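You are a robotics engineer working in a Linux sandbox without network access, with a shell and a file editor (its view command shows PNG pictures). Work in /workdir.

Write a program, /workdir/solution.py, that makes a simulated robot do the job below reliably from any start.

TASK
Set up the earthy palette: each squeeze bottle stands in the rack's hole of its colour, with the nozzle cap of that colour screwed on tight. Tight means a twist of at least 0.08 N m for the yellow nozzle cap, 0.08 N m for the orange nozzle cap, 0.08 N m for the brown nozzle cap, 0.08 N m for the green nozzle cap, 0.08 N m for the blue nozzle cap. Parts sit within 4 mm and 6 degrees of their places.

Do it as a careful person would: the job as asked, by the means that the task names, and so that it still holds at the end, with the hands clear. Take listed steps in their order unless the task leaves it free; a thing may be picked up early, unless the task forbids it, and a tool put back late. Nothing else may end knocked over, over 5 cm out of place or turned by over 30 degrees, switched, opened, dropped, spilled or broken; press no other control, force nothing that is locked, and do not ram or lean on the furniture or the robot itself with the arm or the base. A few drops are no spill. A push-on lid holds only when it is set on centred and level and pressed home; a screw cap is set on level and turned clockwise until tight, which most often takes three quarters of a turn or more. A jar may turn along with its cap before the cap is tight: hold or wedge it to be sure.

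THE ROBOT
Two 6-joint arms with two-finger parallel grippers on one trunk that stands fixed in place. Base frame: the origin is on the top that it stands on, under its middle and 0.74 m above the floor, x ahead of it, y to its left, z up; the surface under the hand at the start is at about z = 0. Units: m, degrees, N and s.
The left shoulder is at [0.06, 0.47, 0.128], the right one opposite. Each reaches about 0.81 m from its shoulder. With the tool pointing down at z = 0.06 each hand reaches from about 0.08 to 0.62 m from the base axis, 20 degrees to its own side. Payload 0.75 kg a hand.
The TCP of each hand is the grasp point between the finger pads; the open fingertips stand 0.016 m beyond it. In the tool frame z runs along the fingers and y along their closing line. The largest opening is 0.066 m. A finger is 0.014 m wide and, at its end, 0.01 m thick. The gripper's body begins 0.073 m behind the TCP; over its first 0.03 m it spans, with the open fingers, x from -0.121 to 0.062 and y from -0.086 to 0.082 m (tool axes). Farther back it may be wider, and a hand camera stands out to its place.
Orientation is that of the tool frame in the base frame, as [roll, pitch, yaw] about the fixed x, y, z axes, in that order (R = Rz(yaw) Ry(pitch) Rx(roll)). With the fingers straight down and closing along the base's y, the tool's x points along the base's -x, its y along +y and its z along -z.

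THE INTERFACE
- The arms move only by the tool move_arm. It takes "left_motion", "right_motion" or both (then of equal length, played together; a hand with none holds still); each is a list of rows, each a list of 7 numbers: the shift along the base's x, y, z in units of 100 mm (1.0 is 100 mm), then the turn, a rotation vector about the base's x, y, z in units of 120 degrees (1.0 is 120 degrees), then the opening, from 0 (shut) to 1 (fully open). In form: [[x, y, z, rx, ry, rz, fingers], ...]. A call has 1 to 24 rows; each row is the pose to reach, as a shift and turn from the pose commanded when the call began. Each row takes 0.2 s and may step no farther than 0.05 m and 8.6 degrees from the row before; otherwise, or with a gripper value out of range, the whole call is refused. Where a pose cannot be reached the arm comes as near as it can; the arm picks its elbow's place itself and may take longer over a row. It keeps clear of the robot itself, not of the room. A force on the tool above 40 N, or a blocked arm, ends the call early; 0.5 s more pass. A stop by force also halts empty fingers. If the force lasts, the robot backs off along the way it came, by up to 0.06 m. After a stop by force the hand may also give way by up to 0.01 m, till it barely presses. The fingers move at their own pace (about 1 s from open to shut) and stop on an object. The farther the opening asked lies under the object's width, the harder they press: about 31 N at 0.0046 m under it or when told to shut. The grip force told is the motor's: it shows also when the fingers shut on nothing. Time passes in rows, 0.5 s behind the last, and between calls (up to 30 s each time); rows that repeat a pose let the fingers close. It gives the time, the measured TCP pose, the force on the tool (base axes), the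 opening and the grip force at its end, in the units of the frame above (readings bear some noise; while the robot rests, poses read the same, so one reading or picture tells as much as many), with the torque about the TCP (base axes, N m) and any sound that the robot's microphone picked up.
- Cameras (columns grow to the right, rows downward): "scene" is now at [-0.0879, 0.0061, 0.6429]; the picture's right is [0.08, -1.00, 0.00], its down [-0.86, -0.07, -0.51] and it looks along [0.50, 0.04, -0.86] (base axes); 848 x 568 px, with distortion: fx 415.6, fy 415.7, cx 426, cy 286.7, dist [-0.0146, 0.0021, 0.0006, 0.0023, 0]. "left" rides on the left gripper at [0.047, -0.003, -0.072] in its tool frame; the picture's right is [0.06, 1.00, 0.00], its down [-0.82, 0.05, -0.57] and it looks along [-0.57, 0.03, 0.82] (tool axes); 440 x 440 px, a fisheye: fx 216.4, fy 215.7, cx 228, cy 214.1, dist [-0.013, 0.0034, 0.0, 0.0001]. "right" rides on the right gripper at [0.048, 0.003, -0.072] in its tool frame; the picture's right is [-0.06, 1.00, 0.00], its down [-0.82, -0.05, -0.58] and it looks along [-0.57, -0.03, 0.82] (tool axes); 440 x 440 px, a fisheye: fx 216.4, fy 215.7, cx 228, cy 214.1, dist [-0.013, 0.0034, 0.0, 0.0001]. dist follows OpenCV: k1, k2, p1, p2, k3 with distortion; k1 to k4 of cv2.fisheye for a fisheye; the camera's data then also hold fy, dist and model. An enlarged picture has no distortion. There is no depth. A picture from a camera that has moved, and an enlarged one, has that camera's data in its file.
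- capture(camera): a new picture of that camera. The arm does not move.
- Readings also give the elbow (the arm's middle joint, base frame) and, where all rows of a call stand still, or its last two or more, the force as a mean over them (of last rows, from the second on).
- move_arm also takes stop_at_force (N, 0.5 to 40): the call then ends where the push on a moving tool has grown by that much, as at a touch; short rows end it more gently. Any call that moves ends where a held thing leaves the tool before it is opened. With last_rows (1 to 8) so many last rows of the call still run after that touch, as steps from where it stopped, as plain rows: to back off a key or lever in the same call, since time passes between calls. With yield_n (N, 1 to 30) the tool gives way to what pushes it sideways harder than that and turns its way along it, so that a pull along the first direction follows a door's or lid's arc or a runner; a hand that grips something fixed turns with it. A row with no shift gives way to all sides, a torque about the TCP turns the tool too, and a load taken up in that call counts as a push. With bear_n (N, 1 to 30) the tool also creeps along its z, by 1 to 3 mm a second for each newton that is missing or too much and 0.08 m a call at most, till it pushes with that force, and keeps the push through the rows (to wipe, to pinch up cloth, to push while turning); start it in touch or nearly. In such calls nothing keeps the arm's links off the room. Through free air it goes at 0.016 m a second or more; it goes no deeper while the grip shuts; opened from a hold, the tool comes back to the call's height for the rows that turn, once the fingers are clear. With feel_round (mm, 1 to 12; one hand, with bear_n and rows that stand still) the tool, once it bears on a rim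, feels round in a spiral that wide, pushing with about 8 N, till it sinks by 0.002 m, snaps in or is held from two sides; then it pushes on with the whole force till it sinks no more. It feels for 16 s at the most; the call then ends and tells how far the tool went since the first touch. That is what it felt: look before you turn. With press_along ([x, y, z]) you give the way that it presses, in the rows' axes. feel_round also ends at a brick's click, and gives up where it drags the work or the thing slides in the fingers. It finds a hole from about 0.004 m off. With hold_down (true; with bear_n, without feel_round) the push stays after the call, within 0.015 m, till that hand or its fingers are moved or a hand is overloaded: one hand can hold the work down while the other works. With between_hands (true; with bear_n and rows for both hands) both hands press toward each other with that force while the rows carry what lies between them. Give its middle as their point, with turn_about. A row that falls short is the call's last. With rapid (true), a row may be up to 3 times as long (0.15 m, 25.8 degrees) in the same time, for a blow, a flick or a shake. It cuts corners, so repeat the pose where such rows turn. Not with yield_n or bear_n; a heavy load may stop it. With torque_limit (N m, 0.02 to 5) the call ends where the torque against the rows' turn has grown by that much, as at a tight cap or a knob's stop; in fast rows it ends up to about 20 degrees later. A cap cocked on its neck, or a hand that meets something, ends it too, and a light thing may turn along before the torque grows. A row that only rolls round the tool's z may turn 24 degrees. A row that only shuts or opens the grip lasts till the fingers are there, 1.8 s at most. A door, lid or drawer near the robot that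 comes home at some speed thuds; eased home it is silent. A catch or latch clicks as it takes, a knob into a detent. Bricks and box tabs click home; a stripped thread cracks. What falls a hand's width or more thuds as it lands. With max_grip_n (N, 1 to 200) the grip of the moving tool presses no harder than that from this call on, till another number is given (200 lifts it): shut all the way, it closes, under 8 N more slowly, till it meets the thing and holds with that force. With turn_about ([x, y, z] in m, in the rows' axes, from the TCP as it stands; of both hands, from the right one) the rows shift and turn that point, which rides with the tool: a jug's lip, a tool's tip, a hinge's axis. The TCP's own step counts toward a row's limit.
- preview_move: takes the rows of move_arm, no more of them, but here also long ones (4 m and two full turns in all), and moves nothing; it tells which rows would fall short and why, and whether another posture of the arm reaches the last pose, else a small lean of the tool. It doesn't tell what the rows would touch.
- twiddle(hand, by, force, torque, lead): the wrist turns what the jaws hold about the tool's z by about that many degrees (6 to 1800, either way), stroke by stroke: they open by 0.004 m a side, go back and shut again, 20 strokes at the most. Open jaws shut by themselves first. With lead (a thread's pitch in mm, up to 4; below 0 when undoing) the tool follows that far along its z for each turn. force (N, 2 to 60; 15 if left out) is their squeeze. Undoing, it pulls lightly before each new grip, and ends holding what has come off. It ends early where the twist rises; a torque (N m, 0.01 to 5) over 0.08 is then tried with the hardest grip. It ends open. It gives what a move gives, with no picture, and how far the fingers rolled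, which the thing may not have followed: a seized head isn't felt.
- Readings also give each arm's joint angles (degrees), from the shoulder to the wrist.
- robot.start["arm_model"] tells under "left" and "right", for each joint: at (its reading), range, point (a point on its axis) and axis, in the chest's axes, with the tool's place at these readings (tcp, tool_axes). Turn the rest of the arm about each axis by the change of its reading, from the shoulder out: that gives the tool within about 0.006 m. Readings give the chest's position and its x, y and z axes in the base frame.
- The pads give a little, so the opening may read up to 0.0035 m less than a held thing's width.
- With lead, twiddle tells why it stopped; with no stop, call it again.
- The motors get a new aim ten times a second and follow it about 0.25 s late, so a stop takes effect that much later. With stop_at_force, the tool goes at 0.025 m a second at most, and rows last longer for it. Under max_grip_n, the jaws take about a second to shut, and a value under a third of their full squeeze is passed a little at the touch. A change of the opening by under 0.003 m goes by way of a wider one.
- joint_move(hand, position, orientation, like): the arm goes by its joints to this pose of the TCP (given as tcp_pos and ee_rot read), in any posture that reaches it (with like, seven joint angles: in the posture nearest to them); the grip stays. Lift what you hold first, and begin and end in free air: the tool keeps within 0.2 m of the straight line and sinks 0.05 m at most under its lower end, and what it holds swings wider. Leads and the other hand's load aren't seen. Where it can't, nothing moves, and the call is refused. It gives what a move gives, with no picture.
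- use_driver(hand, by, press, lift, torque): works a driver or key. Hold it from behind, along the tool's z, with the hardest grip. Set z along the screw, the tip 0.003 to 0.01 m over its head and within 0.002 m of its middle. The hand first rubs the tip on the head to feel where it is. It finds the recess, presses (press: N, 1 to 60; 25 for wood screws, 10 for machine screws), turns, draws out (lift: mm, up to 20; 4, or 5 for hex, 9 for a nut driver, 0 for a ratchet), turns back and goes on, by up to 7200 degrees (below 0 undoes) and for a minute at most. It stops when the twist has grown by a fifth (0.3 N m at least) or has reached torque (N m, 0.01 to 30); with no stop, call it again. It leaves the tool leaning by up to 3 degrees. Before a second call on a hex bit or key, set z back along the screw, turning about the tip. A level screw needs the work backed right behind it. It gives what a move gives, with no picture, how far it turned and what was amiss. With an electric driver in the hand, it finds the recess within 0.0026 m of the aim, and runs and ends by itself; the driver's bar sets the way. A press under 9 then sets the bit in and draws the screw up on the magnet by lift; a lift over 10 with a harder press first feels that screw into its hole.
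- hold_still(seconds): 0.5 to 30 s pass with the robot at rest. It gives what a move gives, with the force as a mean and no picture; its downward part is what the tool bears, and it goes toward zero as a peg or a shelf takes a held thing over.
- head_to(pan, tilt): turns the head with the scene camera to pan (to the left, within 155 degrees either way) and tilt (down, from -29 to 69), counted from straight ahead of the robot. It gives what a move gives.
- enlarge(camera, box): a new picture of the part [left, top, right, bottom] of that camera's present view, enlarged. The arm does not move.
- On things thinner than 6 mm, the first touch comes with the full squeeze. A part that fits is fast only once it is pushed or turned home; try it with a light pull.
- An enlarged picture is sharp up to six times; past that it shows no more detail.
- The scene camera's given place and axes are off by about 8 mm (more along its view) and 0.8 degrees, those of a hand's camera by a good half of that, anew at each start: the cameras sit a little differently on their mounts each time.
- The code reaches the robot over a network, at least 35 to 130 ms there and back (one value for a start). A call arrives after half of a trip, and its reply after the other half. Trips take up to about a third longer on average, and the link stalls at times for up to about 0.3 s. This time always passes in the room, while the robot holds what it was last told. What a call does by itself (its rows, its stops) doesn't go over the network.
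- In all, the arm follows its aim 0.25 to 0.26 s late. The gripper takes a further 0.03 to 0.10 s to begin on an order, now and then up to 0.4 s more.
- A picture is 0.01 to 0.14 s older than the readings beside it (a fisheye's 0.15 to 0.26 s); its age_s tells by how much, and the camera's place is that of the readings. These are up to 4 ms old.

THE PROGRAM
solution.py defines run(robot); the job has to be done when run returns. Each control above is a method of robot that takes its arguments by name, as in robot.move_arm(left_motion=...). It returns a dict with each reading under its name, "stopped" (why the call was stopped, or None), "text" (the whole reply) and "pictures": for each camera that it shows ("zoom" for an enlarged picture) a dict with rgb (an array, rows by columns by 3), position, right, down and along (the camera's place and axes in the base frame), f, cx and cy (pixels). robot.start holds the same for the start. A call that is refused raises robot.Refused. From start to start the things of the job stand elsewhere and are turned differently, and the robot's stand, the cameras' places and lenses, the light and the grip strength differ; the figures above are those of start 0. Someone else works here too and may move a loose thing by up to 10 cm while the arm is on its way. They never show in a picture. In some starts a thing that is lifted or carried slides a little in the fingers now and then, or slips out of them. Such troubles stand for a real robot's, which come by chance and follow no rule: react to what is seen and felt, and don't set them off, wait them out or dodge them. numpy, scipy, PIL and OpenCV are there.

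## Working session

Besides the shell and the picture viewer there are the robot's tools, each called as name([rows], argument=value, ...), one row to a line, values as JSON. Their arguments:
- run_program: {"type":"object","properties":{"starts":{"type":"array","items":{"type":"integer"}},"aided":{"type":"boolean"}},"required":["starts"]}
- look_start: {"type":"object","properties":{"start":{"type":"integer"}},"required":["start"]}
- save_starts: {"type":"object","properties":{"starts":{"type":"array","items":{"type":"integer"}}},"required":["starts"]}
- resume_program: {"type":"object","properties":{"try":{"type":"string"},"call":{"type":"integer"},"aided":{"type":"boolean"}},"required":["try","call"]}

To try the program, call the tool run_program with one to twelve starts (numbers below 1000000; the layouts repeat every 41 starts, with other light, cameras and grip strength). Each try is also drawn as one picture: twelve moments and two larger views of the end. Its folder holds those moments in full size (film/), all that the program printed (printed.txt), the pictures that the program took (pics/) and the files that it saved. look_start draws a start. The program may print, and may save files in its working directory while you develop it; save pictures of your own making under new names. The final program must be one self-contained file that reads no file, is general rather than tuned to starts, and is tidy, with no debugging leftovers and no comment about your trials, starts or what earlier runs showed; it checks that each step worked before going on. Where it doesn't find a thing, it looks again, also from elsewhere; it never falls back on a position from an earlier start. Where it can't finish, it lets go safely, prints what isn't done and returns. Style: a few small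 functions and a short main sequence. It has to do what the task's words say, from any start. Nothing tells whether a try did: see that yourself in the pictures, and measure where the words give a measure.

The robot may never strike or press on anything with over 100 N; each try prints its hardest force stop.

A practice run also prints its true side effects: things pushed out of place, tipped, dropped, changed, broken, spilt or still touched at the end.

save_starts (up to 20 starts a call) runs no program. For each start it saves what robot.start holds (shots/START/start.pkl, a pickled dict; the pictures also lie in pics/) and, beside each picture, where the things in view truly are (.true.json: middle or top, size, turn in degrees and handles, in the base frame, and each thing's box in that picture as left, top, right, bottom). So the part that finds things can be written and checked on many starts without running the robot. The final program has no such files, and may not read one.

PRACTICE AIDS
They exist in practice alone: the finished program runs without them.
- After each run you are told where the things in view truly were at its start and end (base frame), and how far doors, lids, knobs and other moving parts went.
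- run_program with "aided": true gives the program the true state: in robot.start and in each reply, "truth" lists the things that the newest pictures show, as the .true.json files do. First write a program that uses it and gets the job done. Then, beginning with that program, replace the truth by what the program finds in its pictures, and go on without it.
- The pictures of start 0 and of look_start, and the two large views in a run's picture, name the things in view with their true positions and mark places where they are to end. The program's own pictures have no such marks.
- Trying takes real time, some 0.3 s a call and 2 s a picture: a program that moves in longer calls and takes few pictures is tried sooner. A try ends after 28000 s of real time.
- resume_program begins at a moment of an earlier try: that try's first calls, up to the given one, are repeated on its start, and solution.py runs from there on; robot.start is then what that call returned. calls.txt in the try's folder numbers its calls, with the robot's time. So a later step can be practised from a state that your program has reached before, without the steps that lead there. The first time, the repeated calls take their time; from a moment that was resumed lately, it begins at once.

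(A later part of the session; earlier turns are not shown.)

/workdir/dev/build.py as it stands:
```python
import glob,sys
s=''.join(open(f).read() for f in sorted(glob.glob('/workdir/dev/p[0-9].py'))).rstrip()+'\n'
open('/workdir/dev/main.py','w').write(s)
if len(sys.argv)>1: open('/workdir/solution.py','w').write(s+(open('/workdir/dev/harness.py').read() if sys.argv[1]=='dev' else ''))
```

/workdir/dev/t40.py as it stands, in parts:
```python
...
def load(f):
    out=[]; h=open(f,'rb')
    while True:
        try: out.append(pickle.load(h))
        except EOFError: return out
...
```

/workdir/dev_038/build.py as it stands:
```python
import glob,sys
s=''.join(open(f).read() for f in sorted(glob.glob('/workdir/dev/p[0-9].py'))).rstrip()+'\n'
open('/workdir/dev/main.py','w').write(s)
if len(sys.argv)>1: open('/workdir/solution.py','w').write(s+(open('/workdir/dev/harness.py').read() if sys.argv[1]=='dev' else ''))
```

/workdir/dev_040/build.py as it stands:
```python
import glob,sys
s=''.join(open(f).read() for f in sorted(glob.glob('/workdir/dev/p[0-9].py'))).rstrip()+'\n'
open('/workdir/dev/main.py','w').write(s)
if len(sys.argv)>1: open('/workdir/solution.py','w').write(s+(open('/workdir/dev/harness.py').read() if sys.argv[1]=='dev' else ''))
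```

run_program(starts=[30,31,32,33,34,35,36,37,38,39,40])

```text
start 30: the program ran to its end; ended at 907 s after 500 calls; force stops 0; side effects: none; picture: runs/048_start30/film.png
truly, at the start (base frame, m): paint bottle rack middle [0.211, 0.073, 0.031], turned 42.0 degrees; yellow squeeze bottle middle [0.369, 0.387, 0.065], turned 101.0 degrees; orange squeeze bottle middle [0.224, 0.277, 0.065], turned -71.0 degrees; brown squeeze bottle middle [0.366, 0.267, 0.065], turned 8.0 degrees; green squeeze bottle middle [0.257, 0.359, 0.065], turned -8.0 degrees; blue squeeze bottle middle [0.446, 0.018, 0.065], turned 176.0 degrees; yellow nozzle cap middle [0.332, -0.209, 0.037], turned 110.0 degrees; orange nozzle cap middle [0.444, -0.209, 0.037], turned -90.0 degrees; brown nozzle cap middle [0.367, -0.362, 0.023], turned -49.0 degrees; green nozzle cap middle [0.217, -0.204, 0.037], turned 169.0 degrees; blue nozzle cap middle [0.314, -0.351, 0.023], turned 16.0 degrees; bottle work board middle [0.336, 0.077, 0.007], turned -92.0 degrees; palette leaflet middle [0.624, 0.033, 0.133], turned -91.0 degrees
truly, at the end (base frame, m): paint bottle rack middle [0.211, 0.074, 0.031], turned 42.0 degrees; yellow squeeze bottle middle [0.111, -0.007, 0.073], turned 85.0 degrees; orange squeeze bottle middle [0.16, 0.036, 0.073], turned -141.0 degrees; brown squeeze bottle middle [0.208, 0.079, 0.073], turned -59.0 degrees; green squeeze bottle middle [0.254, 0.123, 0.073], turned -121.0 degrees; blue squeeze bottle middle [0.3, 0.166, 0.073], turned 74.0 degrees; yellow nozzle cap middle [0.111, -0.007, 0.133], turned 81.0 degrees; orange nozzle cap middle [0.16, 0.036, 0.133], turned -62.0 degrees; brown nozzle cap middle [0.208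, 0.079, 0.133], turned -43.0 degrees; green nozzle cap middle [0.254, 0.123, 0.133], turned 107.0 degrees; blue nozzle cap middle [0.3, 0.166, 0.133], turned -27.0 degrees; bottle work board middle [0.336, 0.077, 0.007], turned -92.0 degrees
Done.

start 31: the program ran to its end; ended at 1133 s after 589 calls; force stops 0; side effects: none; picture: runs/048_start31/film.png
truly, at the start (base frame, m): paint bottle rack middle [0.341, -0.061, 0.031], turned -89.0 degrees; yellow squeeze bottle middle [0.466, 0.144, 0.065], turned -23.0 degrees; orange squeeze bottle middle [0.237, -0.029, 0.065], turned 9.0 degrees; brown squeeze bottle middle [0.223, 0.255, 0.065], turned 62.0 degrees; green squeeze bottle middle [0.354, 0.39, 0.02], turned -180.0 degrees; blue squeeze bottle middle [0.205, 0.095, 0.065], turned -125.0 degrees; yellow nozzle cap middle [0.144, -0.228, 0.014], turned -92.0 degrees; orange nozzle cap middle [0.31, -0.297, 0.037], turned 113.0 degrees; brown nozzle cap middle [0.428, 0.014, 0.037], turned 57.0 degrees; green nozzle cap middle [0.151, -0.3, 0.011], turned 149.0 degrees; blue nozzle cap middle [0.381, -0.334, 0.037], turned 38.0 degrees; bottle work board middle [0.348, -0.061, 0.007], turned -89.0 degrees; palette leaflet middle [0.633, -0.051, 0.133], turned -90.0 degrees
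truly, at the end (base frame, m): paint bottle rack middle [0.342, -0.06, 0.031], turned -88.0 degrees; yellow squeeze bottle middle [0.344, 0.069, 0.073], turned -87.0 degrees; orange squeeze bottle middle [0.346, 0.005, 0.073], turned -64.0 degrees; brown squeeze bottle middle [0.348, -0.059, 0.073], turned 87.0 degrees; green squeeze bottle middle [0.35, -0.123, 0.073], turned 2.0 degrees; blue squeeze bottle middle [0.352, -0.187, 0.073], turned -164.0 degrees; yellow nozzle cap middle [0.344, 0.069, 0.133], turned 39.0 degrees; orange nozzle cap middle [0.346, 0.005, 0.133], turned 165.0 degrees; brown nozzle cap middle [0.348, -0.059, 0.133], turned -9.0 degrees; green nozzle cap middle [0.35, -0.123, 0.133], turned -43.0 degrees; blue nozzle cap middle [0.352, -0.187, 0.133], turned 24.0 degrees; folded yellow t-shirt middle [0.209, 0.739, 0.031], turned -89.0 degrees
Setback: the brown cap is no longer there
Setback: the yellow cap lies otherwise than expected
Setback: the yellow cap lies otherwise than expected
Setback: the green cap lies otherwise than expected
Done.

start 32: the program ran to its end; ended at 916 s after 513 calls; force stops 0; side effects: none; picture: runs/048_start32/film.png
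truly, at the start (base frame, m): paint bottle rack middle [0.326, -0.021, 0.031], turned 92.0 degrees; yellow squeeze bottle middle [0.217, 0.014, 0.065], turned -42.0 degrees; orange squeeze bottle middle [0.077, 0.072, 0.02], turned -90.0 degrees; brown squeeze bottle middle [0.254, 0.357, 0.02], turned 178.0 degrees; green squeeze bottle middle [0.411, 0.203, 0.065], turned -123.0 degrees; blue squeeze bottle middle [0.161, -0.114, 0.065], turned 168.0 degrees; yellow nozzle cap middle [0.17, -0.172, 0.037], turned 94.0 degrees; orange nozzle cap middle [0.219, -0.207, 0.037], turned -172.0 degrees; brown nozzle cap middle [0.421, -0.09, 0.037], turned -40.0 degrees; green nozzle cap middle [0.308, -0.438, 0.037], turned -89.0 degrees; blue nozzle cap middle [0.155, -0.24, 0.037], turned 161.0 degrees; bottle work board middle [0.309, -0.102, 0.007], turned -90.0 degrees; palette leaflet middle [0.579, -0.117, 0.133], turned -89.0 degrees
truly, at the end (base frame, m): paint bottle rack middle [0.326, -0.02, 0.031], turned 92.0 degrees; yellow squeeze bottle middle [0.324, -0.148, 0.073], turned -69.0 degrees; orange squeeze bottle middle [0.32, -0.083, 0.073], turned -10.0 degrees; brown squeeze bottle middle [0.318, -0.019, 0.073], turned 73.0 degrees; green squeeze bottle middle [0.315, 0.045, 0.073], turned -144.0 degrees; blue squeeze bottle middle [0.313, 0.109, 0.073], turned 130.0 degrees; yellow nozzle cap middle [0.324, -0.148, 0.133], turned 62.0 degrees; orange nozzle cap middle [0.32, -0.083, 0.133], turned 154.0 degrees; brown nozzle cap middle [0.318, -0.019, 0.133], turned -56.0 degrees; green nozzle cap middle [0.315, 0.045, 0.133], turned -13.0 degrees; blue nozzle cap middle [0.313, 0.109, 0.133], turned 152.0 degrees; palette leaflet middle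 [0.579, -0.117, 0.133], turned -89.0 degrees; orange tray middle [0.404, 0.747, 0.015], turned -90.0 degrees; bottle work board middle [0.309, -0.102, 0.007], turned -90.0 degrees; folded yellow t-shirt middle [0.159, 0.689, 0.031], turned -89.0 degrees; folded yellow t-shirt middle [0.15, 0.692, 0.01], turned -91.0 degrees
Done.

start 33: the program ran to its end; ended at 979 s after 541 calls; force stops 0; side effects: none; picture: runs/048_start33/film.png
truly, at the start (base frame, m): paint bottle rack middle [0.381, -0.018, 0.031], turned -88.0 degrees; yellow squeeze bottle middle [0.137, 0.206, 0.02], turned 90.0 degrees; orange squeeze bottle middle [0.263, 0.302, 0.065], turned -88.0 degrees; brown squeeze bottle middle [0.505, 0.438, 0.051], turned -121.0 degrees; green squeeze bottle middle [0.34, 0.278, 0.065], turned 173.0 degrees; blue squeeze bottle middle [0.139, -0.024, 0.02], turned -88.0 degrees; yellow nozzle cap middle [0.473, 0.032, 0.037], turned 136.0 degrees; orange nozzle cap middle [0.226, -0.232, 0.037], turned -56.0 degrees; brown nozzle cap middle [0.363, -0.269, 0.037], turned -18.0 degrees; green nozzle cap middle [0.249, 0.099, 0.037], turned 120.0 degrees; blue nozzle cap middle [0.292, -0.059, 0.037], turned 52.0 degrees; bottle work board middle [0.359, 0.048, 0.007], turned -90.0 degrees; palette leaflet middle [0.634, 0.059, 0.133], turned -91.0 degrees
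truly, at the end (base frame, m): paint bottle rack middle [0.381, -0.019, 0.031], turned -88.0 degrees; yellow squeeze bottle middle [0.381, 0.109, 0.073], turned 141.0 degrees; orange squeeze bottle middle [0.385, 0.046, 0.073], turned -98.0 degrees; brown squeeze bottle middle [0.388, -0.019, 0.073], turned 20.0 degrees; green squeeze bottle middle [0.391, -0.084, 0.073], turned -146.0 degrees; blue squeeze bottle middle [0.393, -0.148, 0.073], turned 42.0 degrees; yellow nozzle cap middle [0.381, 0.109, 0.133], turned 122.0 degrees; orange nozzle cap middle [0.385, 0.046, 0.133], turned -73.0 degrees; brown nozzle cap middle [0.388, -0.019, 0.133], turned -114.0 degrees; green nozzle cap middle [0.391, -0.084, 0.133], turned 68.0 degrees; blue nozzle cap middle [0.393, -0.148, 0.133], turned -105.0 degrees
Done.

start 34: the program ran to its end; ended at 985 s after 522 calls; force stops 0; side effects: none; picture: runs/048_start34/film.png
truly, at the start (base frame, m): paint bottle rack middle [0.291, -0.102, 0.031], turned 143.0 degrees; yellow squeeze bottle middle [0.219, 0.075, 0.065], turned 165.0 degrees; orange squeeze bottle middle [0.258, 0.237, 0.065], turned 30.0 degrees; brown squeeze bottle middle [0.304, 0.072, 0.065], turned 112.0 degrees; green squeeze bottle middle [0.429, 0.129, 0.065], turned 117.0 degrees; blue squeeze bottle middle [0.402, 0.409, 0.02], turned -179.0 degrees; yellow nozzle cap middle [0.418, -0.415, 0.037], turned 92.0 degrees; orange nozzle cap middle [0.576, -0.351, 0.014], turned 109.0 degrees; brown nozzle cap middle [0.185, -0.333, 0.023], turned -76.0 degrees; green nozzle cap middle [0.235, -0.478, 0.011], turned 142.0 degrees; blue nozzle cap middle [0.494, -0.412, 0.037], turned 166.0 degrees; bottle work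 board middle [0.359, -0.052, 0.007], turned -90.0 degrees; palette leaflet middle [0.627, -0.052, 0.133], turned -90.0 degrees
truly, at the end (base frame, m): paint bottle rack middle [0.291, -0.101, 0.031], turned 143.0 degrees; yellow squeeze bottle middle [0.389, -0.182, 0.073], turned 145.0 degrees; orange squeeze bottle middle [0.337, -0.144, 0.073], turned -48.0 degrees; brown squeeze bottle middle [0.287, -0.105, 0.073], turned 117.0 degrees; green squeeze bottle middle [0.236, -0.066, 0.073], turned 67.0 degrees; blue squeeze bottle middle [0.185, -0.028, 0.073], turned 50.0 degrees; yellow nozzle cap middle [0.389, -0.182, 0.133], turned 93.0 degrees; orange nozzle cap middle [0.337, -0.144, 0.133], turned -82.0 degrees; brown nozzle cap middle [0.287, -0.105, 0.133], turned -35.0 degrees; green nozzle cap middle [0.236, -0.066, 0.133], turned 103.0 degrees; blue nozzle cap middle [0.185, -0.028, 0.133], turned -151.0 degrees; folded yellow t-shirt middle [0.209, 0.739, 0.031], turned -89.0 degrees
Done.

start 35: the program ran to its end; ended at 1028 s after 589 calls; force stops 0; side effects: none; picture: runs/048_start35/film.png
truly, at the start (base frame, m): paint bottle rack middle [0.342, 0.012, 0.031], turned -86.0 degrees; yellow squeeze bottle middle [0.489, 0.355, 0.065], turned 81.0 degrees; orange squeeze bottle middle [0.22, 0.087, 0.065], turned -63.0 degrees; brown squeeze bottle middle [0.344, 0.402, 0.065], turned 84.0 degrees; green squeeze bottle middle [0.461, 0.205, 0.065], turned 69.0 degrees; blue squeeze bottle middle [0.19, 0.241, 0.065], turned 42.0 degrees; yellow nozzle cap middle [0.193, -0.217, 0.037], turned -2.0 degrees; orange nozzle cap middle [0.218, -0.172, 0.037], turned 122.0 degrees; brown nozzle cap middle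 [0.247, -0.265, 0.037], turned -81.0 degrees; green nozzle cap middle [0.459, 0.079, 0.037], turned -55.0 degrees; blue nozzle cap middle [0.332, -0.26, 0.037], turned 34.0 degrees; bottle work board middle [0.329, 0.036, 0.007], turned -94.0 degrees; palette leaflet middle [0.627, 0.048, 0.133], turned -90.0 degrees
truly, at the end (base frame, m): paint bottle rack middle [0.34, 0.013, 0.031], turned -86.0 degrees; yellow squeeze bottle middle [0.338, 0.141, 0.073], turned 6.0 degrees; orange squeeze bottle middle [0.341, 0.078, 0.073], turned -134.0 degrees; brown squeeze bottle middle [0.348, 0.014, 0.073], turned -35.0 degrees; green squeeze bottle middle [0.353, -0.051, 0.073], turned 49.0 degrees; blue squeeze bottle middle [0.358, -0.115, 0.073], turned 79.0 degrees; yellow nozzle cap middle [0.338, 0.141, 0.133], turned -17.0 degrees; orange nozzle cap middle [0.341, 0.078, 0.133], turned 50.0 degrees; brown nozzle cap middle [0.348, 0.014, 0.133], turned -85.0 degrees; green nozzle cap middle [0.353, -0.051, 0.133], turned -165.0 degrees; blue nozzle cap middle [0.358, -0.115, 0.133], turned 12.0 degrees
Done.

start 36: the program ran to its end; ended at 934 s after 520 calls; force stops 0; side effects: none; picture: runs/048_start36/film.png
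truly, at the start (base frame, m): paint bottle rack middle [0.293, -0.059, 0.031], turned -89.0 degrees; yellow squeeze bottle middle [0.383, -0.002, 0.065], turned 77.0 degrees; orange squeeze bottle middle [0.36, 0.387, 0.02], turned -179.0 degrees; brown squeeze bottle middle [0.256, 0.158, 0.065], turned 113.0 degrees; green squeeze bottle middle [0.419, 0.172, 0.065], turned 74.0 degrees; blue squeeze bottle middle [0.191, 0.041, 0.065], turned -159.0 degrees; yellow nozzle cap middle [0.153, -0.223, 0.037], turned 156.0 degrees; orange nozzle cap middle [0.214, -0.17, 0.037], turned -178.0 degrees; brown nozzle cap middle [0.416, -0.345, 0.037], turned -75.0 degrees; green nozzle cap middle [0.264, -0.422, 0.037], turned -142.0 degrees; blue nozzle cap middle [0.341, -0.325, 0.037], turned 115.0 degrees; bottle work board middle [0.3, -0.059, 0.007], turned -89.0 degrees; palette leaflet middle [0.576, -0.025, 0.133], turned -90.0 degrees
truly, at the end (base frame, m): paint bottle rack middle [0.293, -0.06, 0.031], turned -89.0 degrees; yellow squeeze bottle middle [0.299, 0.069, 0.073], turned 14.0 degrees; orange squeeze bottle middle [0.298, 0.006, 0.073], turned 59.0 degrees; brown squeeze bottle middle [0.301, -0.06, 0.073], turned 137.0 degrees; green squeeze bottle middle [0.302, -0.124, 0.073], turned 10.0 degrees; blue squeeze bottle middle [0.303, -0.188, 0.073], turned 180.0 degrees; yellow nozzle cap middle [0.299, 0.069, 0.133], turned 175.0 degrees; orange nozzle cap middle [0.298, 0.006, 0.133], turned 158.0 degrees; brown nozzle cap middle [0.301, -0.06, 0.133], turned -63.0 degrees; green nozzle cap middle [0.302, -0.124, 0.133], turned -118.0 degrees; blue nozzle cap middle [0.303, -0.188, 0.133], turned 118.0 degrees
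Done.

start 37: the program ran to its end; ended at 1001 s after 552 calls; force stops 0; side effects: none; picture: runs/048_start37/film.png
truly, at the start (base frame, m): paint bottle rack middle [0.341, 0.041, 0.031], turned -90.0 degrees; yellow squeeze bottle middle [0.376, 0.27, 0.065], turned -145.0 degrees; orange squeeze bottle middle [0.259, 0.062, 0.065], turned 122.0 degrees; brown squeeze bottle middle [0.441, 0.189, 0.065], turned -132.0 degrees; green squeeze bottle middle [0.207, 0.343, 0.065], turned -77.0 degrees; blue squeeze bottle middle [0.588, 0.364, 0.02], turned 89.0 degrees; yellow nozzle cap middle [0.199, -0.286, 0.037], turned -90.0 degrees; orange nozzle cap middle [0.499, -0.229, 0.037], turned 154.0 degrees; brown nozzle cap middle [0.443, -0.077, 0.037], turned 155.0 degrees; green nozzle cap middle [0.284, -0.212, 0.037], turned -108.0 degrees; blue nozzle cap middle [0.417, -0.003, 0.037], turned 33.0 degrees; bottle work board middle [0.348, 0.041, 0.007], turned -90.0 degrees; palette leaflet middle [0.635, 0.031, 0.133], turned -91.0 degrees
truly, at the end (base frame, m): paint bottle rack middle [0.34, 0.043, 0.031], turned -90.0 degrees; yellow squeeze bottle middle [0.346, 0.171, 0.073], turned 168.0 degrees; orange squeeze bottle middle [0.346, 0.107, 0.073], turned 89.0 degrees; brown squeeze bottle middle [0.347, 0.042, 0.073], turned 145.0 degrees; green squeeze bottle middle [0.345, -0.02, 0.073], turned -52.0 degrees; blue squeeze bottle middle [0.345, -0.084, 0.073], turned 132.0 degrees; yellow nozzle cap middle [0.346, 0.171, 0.133], turned -134.0 degrees; orange nozzle cap middle [0.346, 0.107, 0.133], turned -173.0 degrees; brown nozzle cap middle [0.347, 0.042, 0.133], turned 84.0 degrees; green nozzle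 cap middle [0.345, -0.02, 0.133], turned -106.0 degrees; blue nozzle cap middle [0.345, -0.084, 0.133], turned -1.0 degrees
Done.

start 38: the program ran to its end; ended at 1636 s after 805 calls; force stops 0; side effects: none; picture: runs/048_start38/film.png
truly, at the start (base frame, m): paint bottle rack middle [0.106, 0.151, 0.031], turned -8.0 degrees; yellow squeeze bottle middle [0.34, 0.011, 0.065], turned 131.0 degrees; orange squeeze bottle middle [0.033, 0.298, 0.02], turned -92.0 degrees; brown squeeze bottle middle [0.217, 0.313, 0.065], turned 88.0 degrees; green squeeze bottle middle [0.462, 0.396, 0.02], turned -31.0 degrees; blue squeeze bottle middle [0.363, 0.261, 0.065], turned -158.0 degrees; yellow nozzle cap middle [0.175, -0.213, 0.037], turned 127.0 degrees; orange nozzle cap middle [0.385, -0.254, 0.037], turned -150.0 degrees; brown nozzle cap middle [0.376, -0.159, 0.037], turned -24.0 degrees; green nozzle cap middle [0.197, -0.472, 0.011], turned -42.0 degrees; blue nozzle cap middle [0.273, -0.312, 0.037], turned -26.0 degrees; bottle work board middle [0.259, -0.052, 0.007], turned -90.0 degrees; palette leaflet middle [0.532, -0.052, 0.133], turned -90.0 degrees
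truly, at the end (base frame, m): paint bottle rack middle [0.102, 0.152, 0.031], turned -13.0 degrees; yellow squeeze bottle middle [-0.026, 0.186, 0.063], turned 41.0 degrees; orange squeeze bottle middle [0.038, 0.172, 0.068], turned -78.0 degrees; brown squeeze bottle middle [0.1, 0.158, 0.073], turned 52.0 degrees; green squeeze bottle middle [0.162, 0.145, 0.078], turned -120.0 degrees; blue squeeze bottle middle [0.225, 0.131, 0.083], turned 179.0 degrees; yellow nozzle cap middle [-0.031, 0.186, 0.124], turned -24.0 degrees; orange nozzle cap middle [0.38, 0.166, 0.037], turned -78.0 degrees; brown nozzle cap middle [0.321, 0.225, 0.037], turned 41.0 degrees; green nozzle cap middle [0.197, -0.472, 0.011], turned -42.0 degrees; blue nozzle cap middle [0.382, 0.27, 0.037], turned 16.0 degrees; palette leaflet middle [0.532, -0.052, 0.133], turned -90.0 degrees
Setback: the fingers did not close on the yellow cap
Setback: the fingers did not close on the yellow cap
Setback: the fingers did not close on the yellow cap
Setback: the rack has been moved
Setback: the orange bottle is not seen in its hole
Setback: the rack has been moved
Setback: the brown bottle is not seen in its hole
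Setback: the rack has been moved
Setback: the blue bottle is not seen in its hole
Setback: the blue bottle is no longer there
Setback: the blue bottle is no longer there
Setback: the blue bottle is no longer there
Setback: the blue bottle is no longer there
Setback: the blue bottle is no longer there
Setback: the blue bottle is no longer there
Setback: the blue bottle is no longer there
Setback: the blue bottle is no longer there
Setback: the blue bottle is no longer there
Setback: the blue bottle is no longer there
Setback: the blue bottle is no longer there
Setback: the blue bottle is no longer there
Setback: the blue bottle is no longer there
Setback: the blue bottle is no longer there
Setback: the blue bottle is no longer there
Setback: the blue bottle is no longer there
Setback: the blue bottle is no longer there
Setback: the blue bottle is no longer there
Setback: the blue bottle is no longer there
Setback: the blue bottle is no longer there
Setback: the blue bottle is no longer there
Not done: orange bottle, brown bottle, blue bottle, yellow cap, orange cap, brown cap, green cap, blue cap

start 39: the program ran to its end; ended at 991 s after 498 calls; force stops 0; side effects: none; picture: runs/048_start39/film.png
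truly, at the start (base frame, m): paint bottle rack middle [0.352, 0.048, 0.031], turned -90.0 degrees; yellow squeeze bottle middle [0.429, 0.345, 0.065], turned 61.0 degrees; orange squeeze bottle middle [0.15, 0.306, 0.02], turned -87.0 degrees; brown squeeze bottle middle [0.459, 0.022, 0.065], turned 163.0 degrees; green squeeze bottle middle [0.206, 0.234, 0.065], turned 89.0 degrees; blue squeeze bottle middle [0.462, 0.257, 0.065], turned 34.0 degrees; yellow nozzle cap middle [0.272, -0.265, 0.037], turned -109.0 degrees; orange nozzle cap middle [0.545, -0.232, 0.023], turned 159.0 degrees; brown nozzle cap middle [0.205, -0.036, 0.037], turned 132.0 degrees; green nozzle cap middle [0.495, 0.079, 0.037], turned -167.0 degrees; blue nozzle cap middle [0.367, -0.36, 0.023], turned 78.0 degrees; bottle work board middle [0.359, 0.048, 0.007], turned -90.0 degrees; palette leaflet middle [0.637, 0.051, 0.133], turned -90.0 degrees
truly, at the end (base frame, m): paint bottle rack middle [0.351, 0.048, 0.031], turned -90.0 degrees; yellow squeeze bottle middle [0.357, 0.177, 0.073], turned -120.0 degrees; orange squeeze bottle middle [0.358, 0.113, 0.073], turned -88.0 degrees; brown squeeze bottle middle [0.359, 0.047, 0.073], turned 145.0 degrees; green squeeze bottle middle [0.358, -0.016, 0.073], turned 82.0 degrees; blue squeeze bottle middle [0.359, -0.08, 0.073], turned 48.0 degrees; yellow nozzle cap middle [0.357, 0.177, 0.133], turned 71.0 degrees; orange nozzle cap middle [0.358, 0.113, 0.133], turned 161.0 degrees; brown nozzle cap middle [0.205, -0.036, 0.037], turned 132.0 degrees; green nozzle cap middle [0.358, -0.016, 0.133], turned 34.0 degrees; blue nozzle cap middle [0.359, -0.08, 0.133], turned 14.0 degrees
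Not done: brown cap

start 40: the program ran to its end; ended at 854 s after 472 calls; force stops 0; side effects: none; picture: runs/048_start40/film.png
truly, at the start (base frame, m): paint bottle rack middle [0.243, -0.041, 0.031], turned 89.0 degrees; yellow squeeze bottle middle [0.133, 0.146, 0.065], turned -17.0 degrees; orange squeeze bottle middle [0.117, 0.074, 0.065], turned 82.0 degrees; brown squeeze bottle middle [0.437, 0.374, 0.051], turned -113.0 degrees; green squeeze bottle middle [0.336, 0.217, 0.065], turned -89.0 degrees; blue squeeze bottle middle [0.117, 0.214, 0.065], turned 136.0 degrees; yellow nozzle cap middle [0.351, -0.168, 0.037], turned 124.0 degrees; orange nozzle cap middle [0.326, -0.044, 0.037], turned -16.0 degrees; brown nozzle cap middle [0.379, -0.111, 0.037], turned -89.0 degrees; green nozzle cap middle [0.14, -0.248, 0.037], turned -150.0 degrees; blue nozzle cap middle [0.122, -0.1, 0.037], turned -106.0 degrees; bottle work board middle [0.255, 0.043, 0.007], turned -91.0 degrees; palette leaflet middle [0.53, 0.05, 0.133], turned -91.0 degrees
truly, at the end (base frame, m): paint bottle rack middle [0.242, -0.042, 0.031], turned 90.0 degrees; yellow squeeze bottle middle [0.233, -0.171, 0.073], turned -12.0 degrees; orange squeeze bottle middle [0.236, -0.106, 0.073], turned 70.0 degrees; brown squeeze bottle middle [0.235, -0.042, 0.073], turned -137.0 degrees; green squeeze bottle middle [0.237, 0.021, 0.073], turned -145.0 degrees; blue squeeze bottle middle [0.237, 0.087, 0.073], turned 103.0 degrees; yellow nozzle cap middle [0.233, -0.171, 0.133], turned 108.0 degrees; orange nozzle cap middle [0.236, -0.106, 0.133], turned 8.0 degrees; brown nozzle cap middle [0.235, -0.042, 0.133], turned -89.0 degrees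; green nozzle cap middle [0.237, 0.021, 0.133], turned 59.0 degrees; blue nozzle cap middle [0.237, 0.087, 0.133], turned -103.0 degrees; palette leaflet middle [0.53, 0.05, 0.133], turned -91.0 degrees
Done.
```

```bash
cd /workdir
mkdir -p dev_048; cp dev/p[1-9].py dev/harness.py dev_048/
```

```text
(no output)
```

View /workdir/runs/048_start38/film.png

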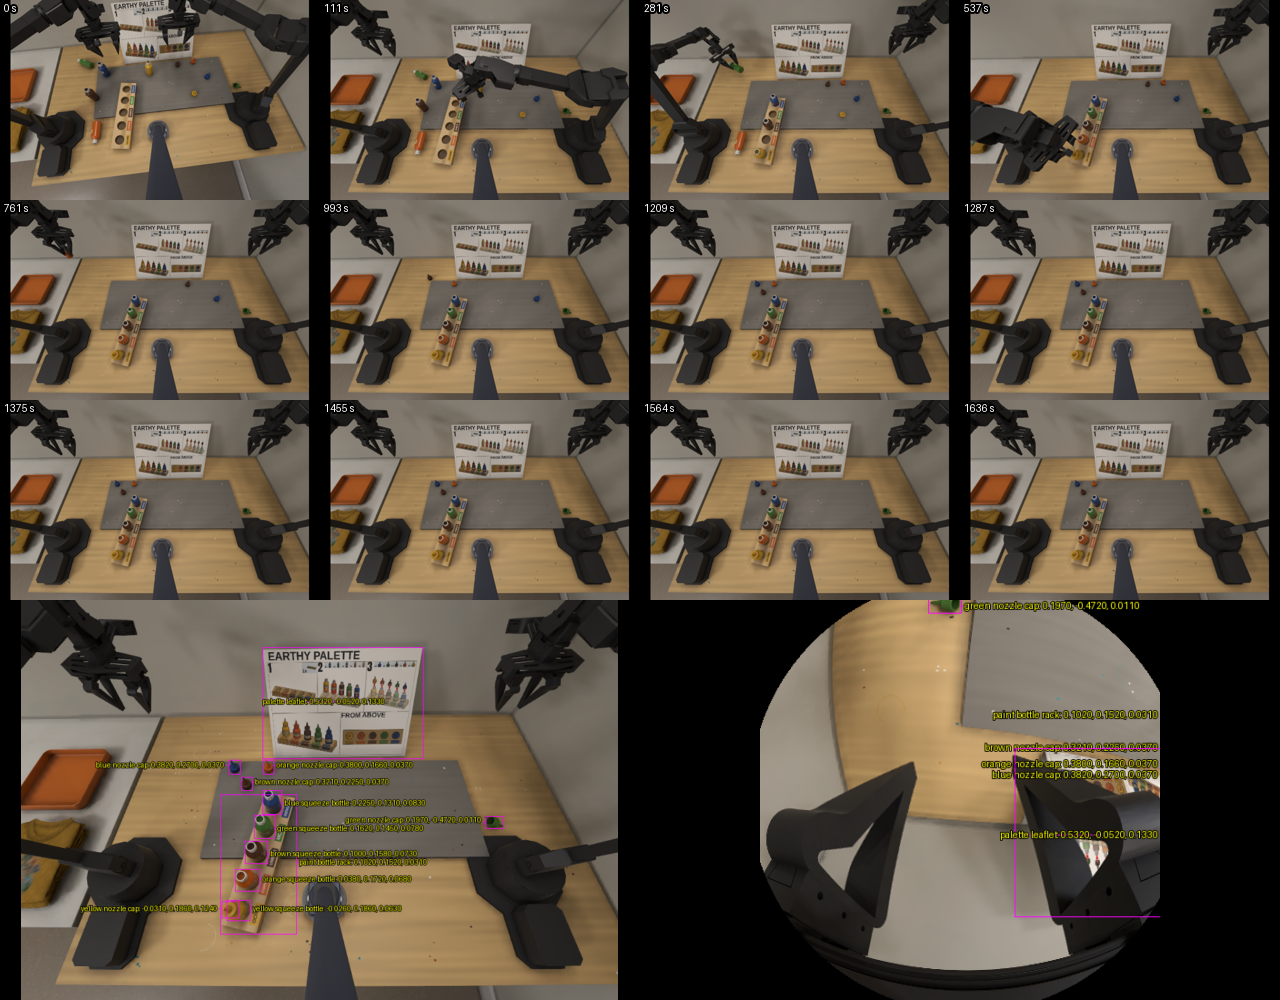

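View /workdir/runs/048_start39/film.png

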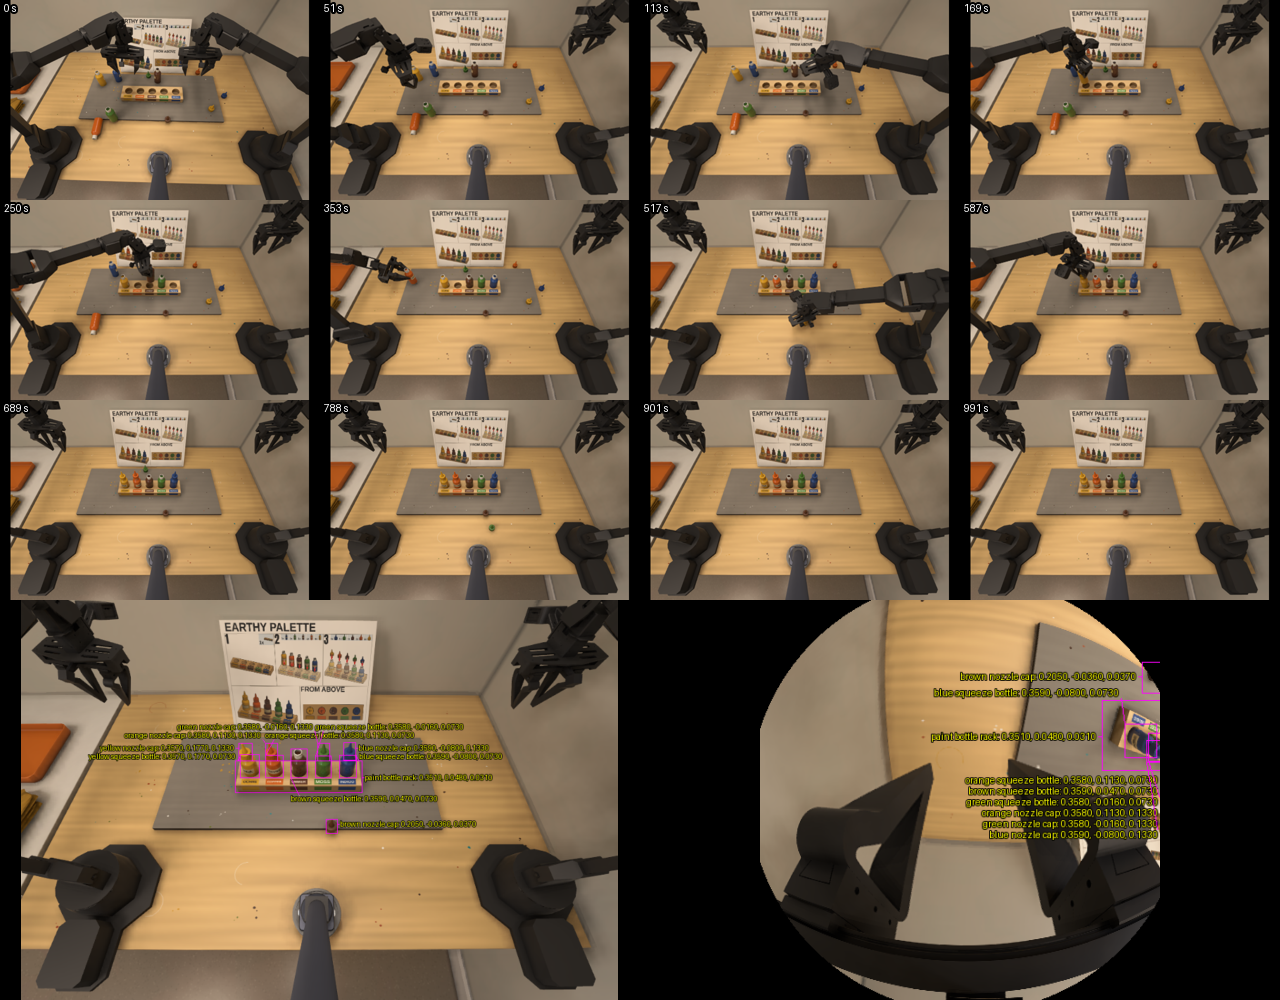

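save_starts(starts=[30,31,32,33,34,35,36,37,38,39,40])

```text
shots/30: start.pkl, pics/000_scene.true.json, pics/000_right.true.json, pics/000_left.true.json
shots/31: start.pkl, pics/000_scene.true.json, pics/000_right.true.json, pics/000_left.true.json
shots/32: start.pkl, pics/000_scene.true.json, pics/000_right.true.json, pics/000_left.true.json
shots/33: start.pkl, pics/000_scene.true.json, pics/000_right.true.json, pics/000_left.true.json
shots/34: start.pkl, pics/000_scene.true.json, pics/000_right.true.json, pics/000_left.true.json
shots/35: start.pkl, pics/000_scene.true.json, pics/000_right.true.json, pics/000_left.true.json
shots/36: start.pkl, pics/000_scene.true.json, pics/000_right.true.json, pics/000_left.true.json
shots/37: start.pkl, pics/000_scene.true.json, pics/000_right.true.json, pics/000_left.true.json
shots/38: start.pkl, pics/000_scene.true.json, pics/000_right.true.json, pics/000_left.true.json
shots/39: start.pkl, pics/000_scene.true.json, pics/000_right.true.json, pics/000_left.true.json
shots/40: start.pkl, pics/000_scene.true.json, pics/000_right.true.json, pics/000_left.true.json
```

```bash
cd /workdir/dev; python build.py dev; python - <<'EOF'
import json
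for n in (38,39):
    for t in json.load(open(f'/workdir/shots/{n}/pics/000_scene.true.json'))['things']:
        if 'rack' in t['name'] or 'board' in t['name'] or 'brown nozzle' in t['name']: print(n,t)
EOF
```

```text
38 {'name': 'paint bottle rack', 'centre': [0.106, 0.151, 0.031], 'size': [0.33, 0.082, 0.034], 'yaw': -8.0, 'tilt': 0, 'foot_top_z': [0.014, 0.048], 'box': [285, 235, 360, 424]}
38 {'name': 'brown nozzle cap', 'centre': [0.376, -0.159, 0.037], 'size': [0.028, 0.028, 0.046], 'yaw': -24.0, 'tilt': 0, 'foot_top_z': [0.014, 0.06], 'box': [468, 171, 482, 191]}
38 {'name': 'bottle work board', 'centre': [0.259, -0.052, 0.007], 'size': [0.74, 0.31, 0.014], 'yaw': -90.0, 'tilt': 0, 'foot_top_z': [0.0, 0.014], 'box': [236, 161, 638, 339]}
39 {'name': 'paint bottle rack', 'centre': [0.352, 0.048, 0.031], 'size': [0.33, 0.082, 0.034], 'yaw': -90.0, 'tilt': 0, 'foot_top_z': [0.014, 0.048], 'box': [313, 243, 490, 292]}
39 {'name': 'brown nozzle cap', 'centre': [0.205, -0.036, 0.037], 'size': [0.028, 0.028, 0.046], 'yaw': 132.0, 'tilt': 0, 'foot_top_z': [0.014, 0.06], 'box': [438, 329, 454, 349]}
39 {'name': 'bottle work board', 'centre': [0.359, 0.048, 0.007], 'size': [0.74, 0.31, 0.014], 'yaw': -90.0, 'tilt': 0, 'foot_top_z': [0.0, 0.014], 'box': [193, 208, 608, 349]}
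```

run_program(starts=[38,39], aided=true)

```text
start 38: the program ran to its end; ended at 1300 s after 678 calls; force stops 0; side effects: pb green cap is still touched; picture: runs/050_start38/film.png
truly, at the start (base frame, m): paint bottle rack middle [0.106, 0.151, 0.031], turned -8.0 degrees; yellow squeeze bottle middle [0.34, 0.011, 0.065], turned 131.0 degrees; orange squeeze bottle middle [0.033, 0.298, 0.02], turned -92.0 degrees; brown squeeze bottle middle [0.217, 0.313, 0.065], turned 88.0 degrees; green squeeze bottle middle [0.462, 0.396, 0.02], turned -31.0 degrees; blue squeeze bottle middle [0.363, 0.261, 0.065], turned -158.0 degrees; yellow nozzle cap middle [0.175, -0.213, 0.037], turned 127.0 degrees; orange nozzle cap middle [0.385, -0.254, 0.037], turned -150.0 degrees; brown nozzle cap middle [0.376, -0.159, 0.037], turned -24.0 degrees; green nozzle cap middle [0.197, -0.472, 0.011], turned -42.0 degrees; blue nozzle cap middle [0.273, -0.312, 0.037], turned -26.0 degrees; bottle work board middle [0.259, -0.052, 0.007], turned -90.0 degrees; palette leaflet middle [0.532, -0.052, 0.133], turned -90.0 degrees
truly, at the end (base frame, m): paint bottle rack middle [0.099, 0.152, 0.031], turned -12.0 degrees; yellow squeeze bottle middle [-0.029, 0.185, 0.062], turned 44.0 degrees; orange squeeze bottle middle [0.034, 0.173, 0.068], turned -42.0 degrees; brown squeeze bottle middle [0.096, 0.159, 0.073], turned 52.0 degrees; green squeeze bottle middle [0.159, 0.146, 0.078], turned -119.0 degrees; blue squeeze bottle middle [0.221, 0.133, 0.083], turned 171.0 degrees; yellow nozzle cap middle [-0.034, 0.185, 0.123], turned -128.0 degrees; orange nozzle cap middle [0.379, 0.196, 0.037], turned -157.0 degrees; brown nozzle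 cap middle [0.441, 0.346, 0.023], turned 120.0 degrees; green nozzle cap middle [0.169, 0.138, 0.215], turned -146.0 degrees; blue nozzle cap middle [0.216, 0.133, 0.142], turned 26.0 degrees; bottle work board middle [0.259, -0.052, 0.007], turned -90.0 degrees; palette leaflet middle [0.532, -0.052, 0.133], turned -90.0 degrees
Setback: the orange bottle is no longer there
Setback: the fingers did not close on the yellow cap
Setback: the fingers did not close on the yellow cap
Setback: the fingers did not close on the yellow cap
Setback: the orange bottle is not seen in its hole
Setback: the brown bottle is not seen in its hole
Setback: the rack has been moved
Setback: the rack has been moved
Setback: the rack has been moved
Setback: the rack has been moved
CRASH KeyboardInterrupt: too many setbacks

start 39: the program ran to its end; ended at 1007 s after 519 calls; force stops 0; side effects: none; picture: runs/050_start39/film.png
truly, at the start (base frame, m): paint bottle rack middle [0.352, 0.048, 0.031], turned -90.0 degrees; yellow squeeze bottle middle [0.429, 0.345, 0.065], turned 61.0 degrees; orange squeeze bottle middle [0.15, 0.306, 0.02], turned -87.0 degrees; brown squeeze bottle middle [0.459, 0.022, 0.065], turned 163.0 degrees; green squeeze bottle middle [0.206, 0.234, 0.065], turned 89.0 degrees; blue squeeze bottle middle [0.462, 0.257, 0.065], turned 34.0 degrees; yellow nozzle cap middle [0.272, -0.265, 0.037], turned -109.0 degrees; orange nozzle cap middle [0.545, -0.232, 0.023], turned 159.0 degrees; brown nozzle cap middle [0.205, -0.036, 0.037], turned 132.0 degrees; green nozzle cap middle [0.495, 0.079, 0.037], turned -167.0 degrees; blue nozzle cap middle [0.367, -0.36, 0.023], turned 78.0 degrees; bottle work board middle [0.359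, 0.048, 0.007], turned -90.0 degrees; palette leaflet middle [0.637, 0.051, 0.133], turned -90.0 degrees
truly, at the end (base frame, m): paint bottle rack middle [0.353, 0.048, 0.031], turned -90.0 degrees; yellow squeeze bottle middle [0.36, 0.177, 0.073], turned -88.0 degrees; orange squeeze bottle middle [0.36, 0.113, 0.073], turned -111.0 degrees; brown squeeze bottle middle [0.36, 0.049, 0.073], turned 145.0 degrees; green squeeze bottle middle [0.359, -0.017, 0.073], turned 115.0 degrees; blue squeeze bottle middle [0.36, -0.081, 0.073], turned 74.0 degrees; yellow nozzle cap middle [0.36, 0.177, 0.133], turned 150.0 degrees; orange nozzle cap middle [0.36, 0.113, 0.133], turned 165.0 degrees; brown nozzle cap middle [0.205, -0.036, 0.037], turned 132.0 degrees; green nozzle cap middle [0.359, -0.017, 0.133], turned -162.0 degrees; blue nozzle cap middle [0.36, -0.081, 0.133], turned 35.0 degrees
Setback: the left arm was stopped: stopped in row 8 (left hand): the held thing left the tool; the commanded pose is now the measured one
Not done: brown cap
```

```bash
cd /workdir/runs; grep "brC\|SWEEP\| rack \[.*board" 050_start39/log.txt | cut -c1-170; echo; grep -v "spin\|find_rack" 050_start38/log.txt | sed -n '5,6p;16,75p' | cut -c1-150; grep -n "rack_err\|  neck" 050_start38/log.txt | cut -c1-170
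```

```text
 118   rack [-1.8  5.  -0.   0.   0.   0.6] board [-1.5  5.2  7. ] leaflet [ -91.4    7.5 -133. ] table [  50. -565.  725.  685.]
 118   locate brC [  6.8  -2.1 -12.2] tilt 0/0 v021

 116   rack [ 5.5 -1.5 -0.  -0.  -0.  -0. ] board [ 5.1 -1.   7. ] leaflet [ -84.2   -2.2 -133. ] table [ -45. -685.  630.  565.]
 116   locate yeB [-0.9 -1.1 -0.2] tilt 0/0 v014
 116 MOVE blB left cost 2.1 home lean 0 tilts [0. 0.] real 118
 139   locate blB [-0.6  0.4  0.5] tilt 0/0 v024
 148    hold [-0.7 -0.5  1.2] tilt 1/0 pinch [0.4 1.8 4.3] [ -0.3  -0.2 -57.3] True v025
 152    hold [ 0.2 -0.2 -0.2] tilt 1/0 pinch [0.1 1.9 5. ] [ -0.3  -0.1 -57.3] True v026
 161    sink True [ 1.  -0.6  0.4] 
 167 MOVE brB left cost 2.3 home lean 0 tilts [0. 0.] real 146
 173   locate brB [-1.2  0.7  2. ] tilt 0/0 v027
 181    hold [-1.5 -0.4  0.7] tilt 0/1 pinch [-0.1  1.5  7.6] [  0.6   0.1 -57.3] True v028
 185    hold [ 0.4 -0.3 -0. ] tilt 0/1 pinch [0.4 1.  7.3] [  0.8   0.1 -57.3] True v029
 193    sink True [ 0.1 -0.6  0.4] 
 200 MOVE yeB left cost 2.7 home lean 0 tilts [10. 10.] real 176
 207   locate yeB [0.6 0.7 0.2] tilt 0/0 v030
 216    hold [ 0.8  0.  -0.4] tilt 0/0 pinch [-1.1  2.   6. ] [-10.2  -0.1 -56.4] True v031
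 224    hold [ 0.9 -2.8 -2.6] tilt 1/1 pinch [-0.8  0.9  8.1] [-10.6  -0.2 -56.3] True v032
 234    sink True [-0.1 -0.3  0.3] 
 243 MOVE grB left cost 8.1 home lean 0 tilts [29.6 60. ] real 210
 250   locate grB [-2.1 -1.2  2.1] tilt 90/90 v033
 259    hold [-1.9 -0.1  3.3] tilt 89/90 pinch [0.3 1.  4.8] [-49.3   0.8 -29.2] True v034
 270    hold [ 0.9 -1.  -1.6] tilt 0/1 pinch [ 0.6 -0.1  5.3] [-49.8   0.7 -28.4] True v035
 281    sink True [ 0.5 -0.3 -1. ] 
 289 MOVE orB left cost 14.7 [280. 240.  14.] lean 0 tilts [27.4 60. ] real 248
 298   locate orB NONE v036
 298   doubted orB  [88.1  0.1 -0.7] tilt 87/90
 298   locate orB [25.1 -1.5 -3.9] tilt 90/90 v037
 298 SETBACK the orange bottle is no longer there
 298 RECOVER
 308   doubted orB  [25.1 -1.5 -3.9] tilt 90/90
 308   locate orB [ 0.5  0.9 -1.7] tilt 89/90 v038
 308 MOVE orB left cost 9.8 [318.9 203.9  33.9] lean 90 tilts [0.5 0. ] real 274
 330   locate orB [ 1.7 -2.1 -2.3] tilt 88/90 v039
 338    hold [ 1.1 -1.8 -0.5] tilt 91/90 pinch [0.6 0.3 4.1] [-57.3   0.4   2. ] True v040
 351    hold [-1.7 -0.8  1.9] tilt 91/92 pinch [-0.8  0.5  6. ] [-57.3   0.2   1.4] True v041
 364 MOVE orB left cost 6.7 [385. 195.  14.] lean 0 tilts [40. 50.] real 315
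 375   locate orB [-0.9  0.1  0.6] tilt 90/90 v042
 383    hold [-1.2 -0.7  2.8] tilt 89/90 pinch [1.9 0.6 4.7] [-42.6  -0.2 -38.4] True v043
 392    hold [-0.2  0.3  0.3] tilt 1/1 pinch [1.6 0.9 4.9] [-43.3  -0.2 -37.5] True v044
 406 MOVE orB left cost 2.3 home lean 0 tilts [0. 0.] real 345
 412   locate orB [-0.2  0.1 -0.1] tilt 0/0 v045
 420    hold [-2.1 -0.1  3.5] tilt 3/0 pinch [0.3 0.9 1.5] [  2.9  -0.3 -57.2] True v046
 426    hold [ 1.3 -1.6 -1.4] tilt 2/1 pinch [-1.6  1.2  5.4] [  1.3   0.7 -57.3] True v047
 435    sink True [ 0.5 -1.1  0. ] 
 442 MOVE yeC right cost 4.9 [175.   0.  14.] lean 0 tilts [0. 0.] real 378
 451   locate yeC [-1.4  1.2 -0.4] tilt 0/0 v048
 460    hold [-1.7  0.9  2.2] tilt 1/0 pinch [-0.2  0.4  5.9] [ -0.9   0.2 -57.3] True v049
 463    hold [-0.9  0.8  2.1] tilt 1/1 pinch [-0.4  0.6  5.9] [  0.    0.3 -57.3] True v050
 478 MOVE yeC left cost 2.6 home lean 0 tilts [0. 0.] real 407
 484   locate yeC [ 1.   1.2 -0.7] tilt 0/0 v051
 493    hold [ 1.1 -0.4 -0.7] tilt 1/0 pinch [-1.   1.7  6.3] [ -1.   -0.4 -57.3] True v052
 498    hold [-0.1 -2.  -1.3] tilt 1/0 pinch [-1.1  1.2  7. ] [ -1.1  -0.5 -57.3] True v053
 498    neck [ 0.3 -0.2 -0.1] tilt 0/0 off hole [-0.9 -0.3 -0.1] rack [ 6.5 -1.3 -0.  -0.  -0.  -0. ]
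 508    sink True [ 0.2  0.1 -1.3] true rel [ 0.  1. 66.] tilts 1 1
 515 TIGHTEN yeC rel 280.0
 521    in place yeC 0.52 v054
 547 SETBACK the fingers did not close on the yellow cap
 547 RECOVER
 556 TIGHTEN yeC rel 219.0
 560    in place yeC 0.11 v055
 581 SETBACK the fingers did not close on the yellow cap
 581 RECOVER
 590 TIGHTEN yeC rel 171.0
79: 498    neck [ 0.3 -0.2 -0.1] tilt 0/0 off hole [-0.9 -0.3 -0.1] rack [ 6.5 -1.3 -0.  -0.  -0.  -0. ]
157:1038    neck [  0.8   0.4 -10. ] tilt 0/5 off hole [-0.9 -0.8 -0. ] rack [ 4.3 -0.4 -0.  -0.  -0.   0.1]
```

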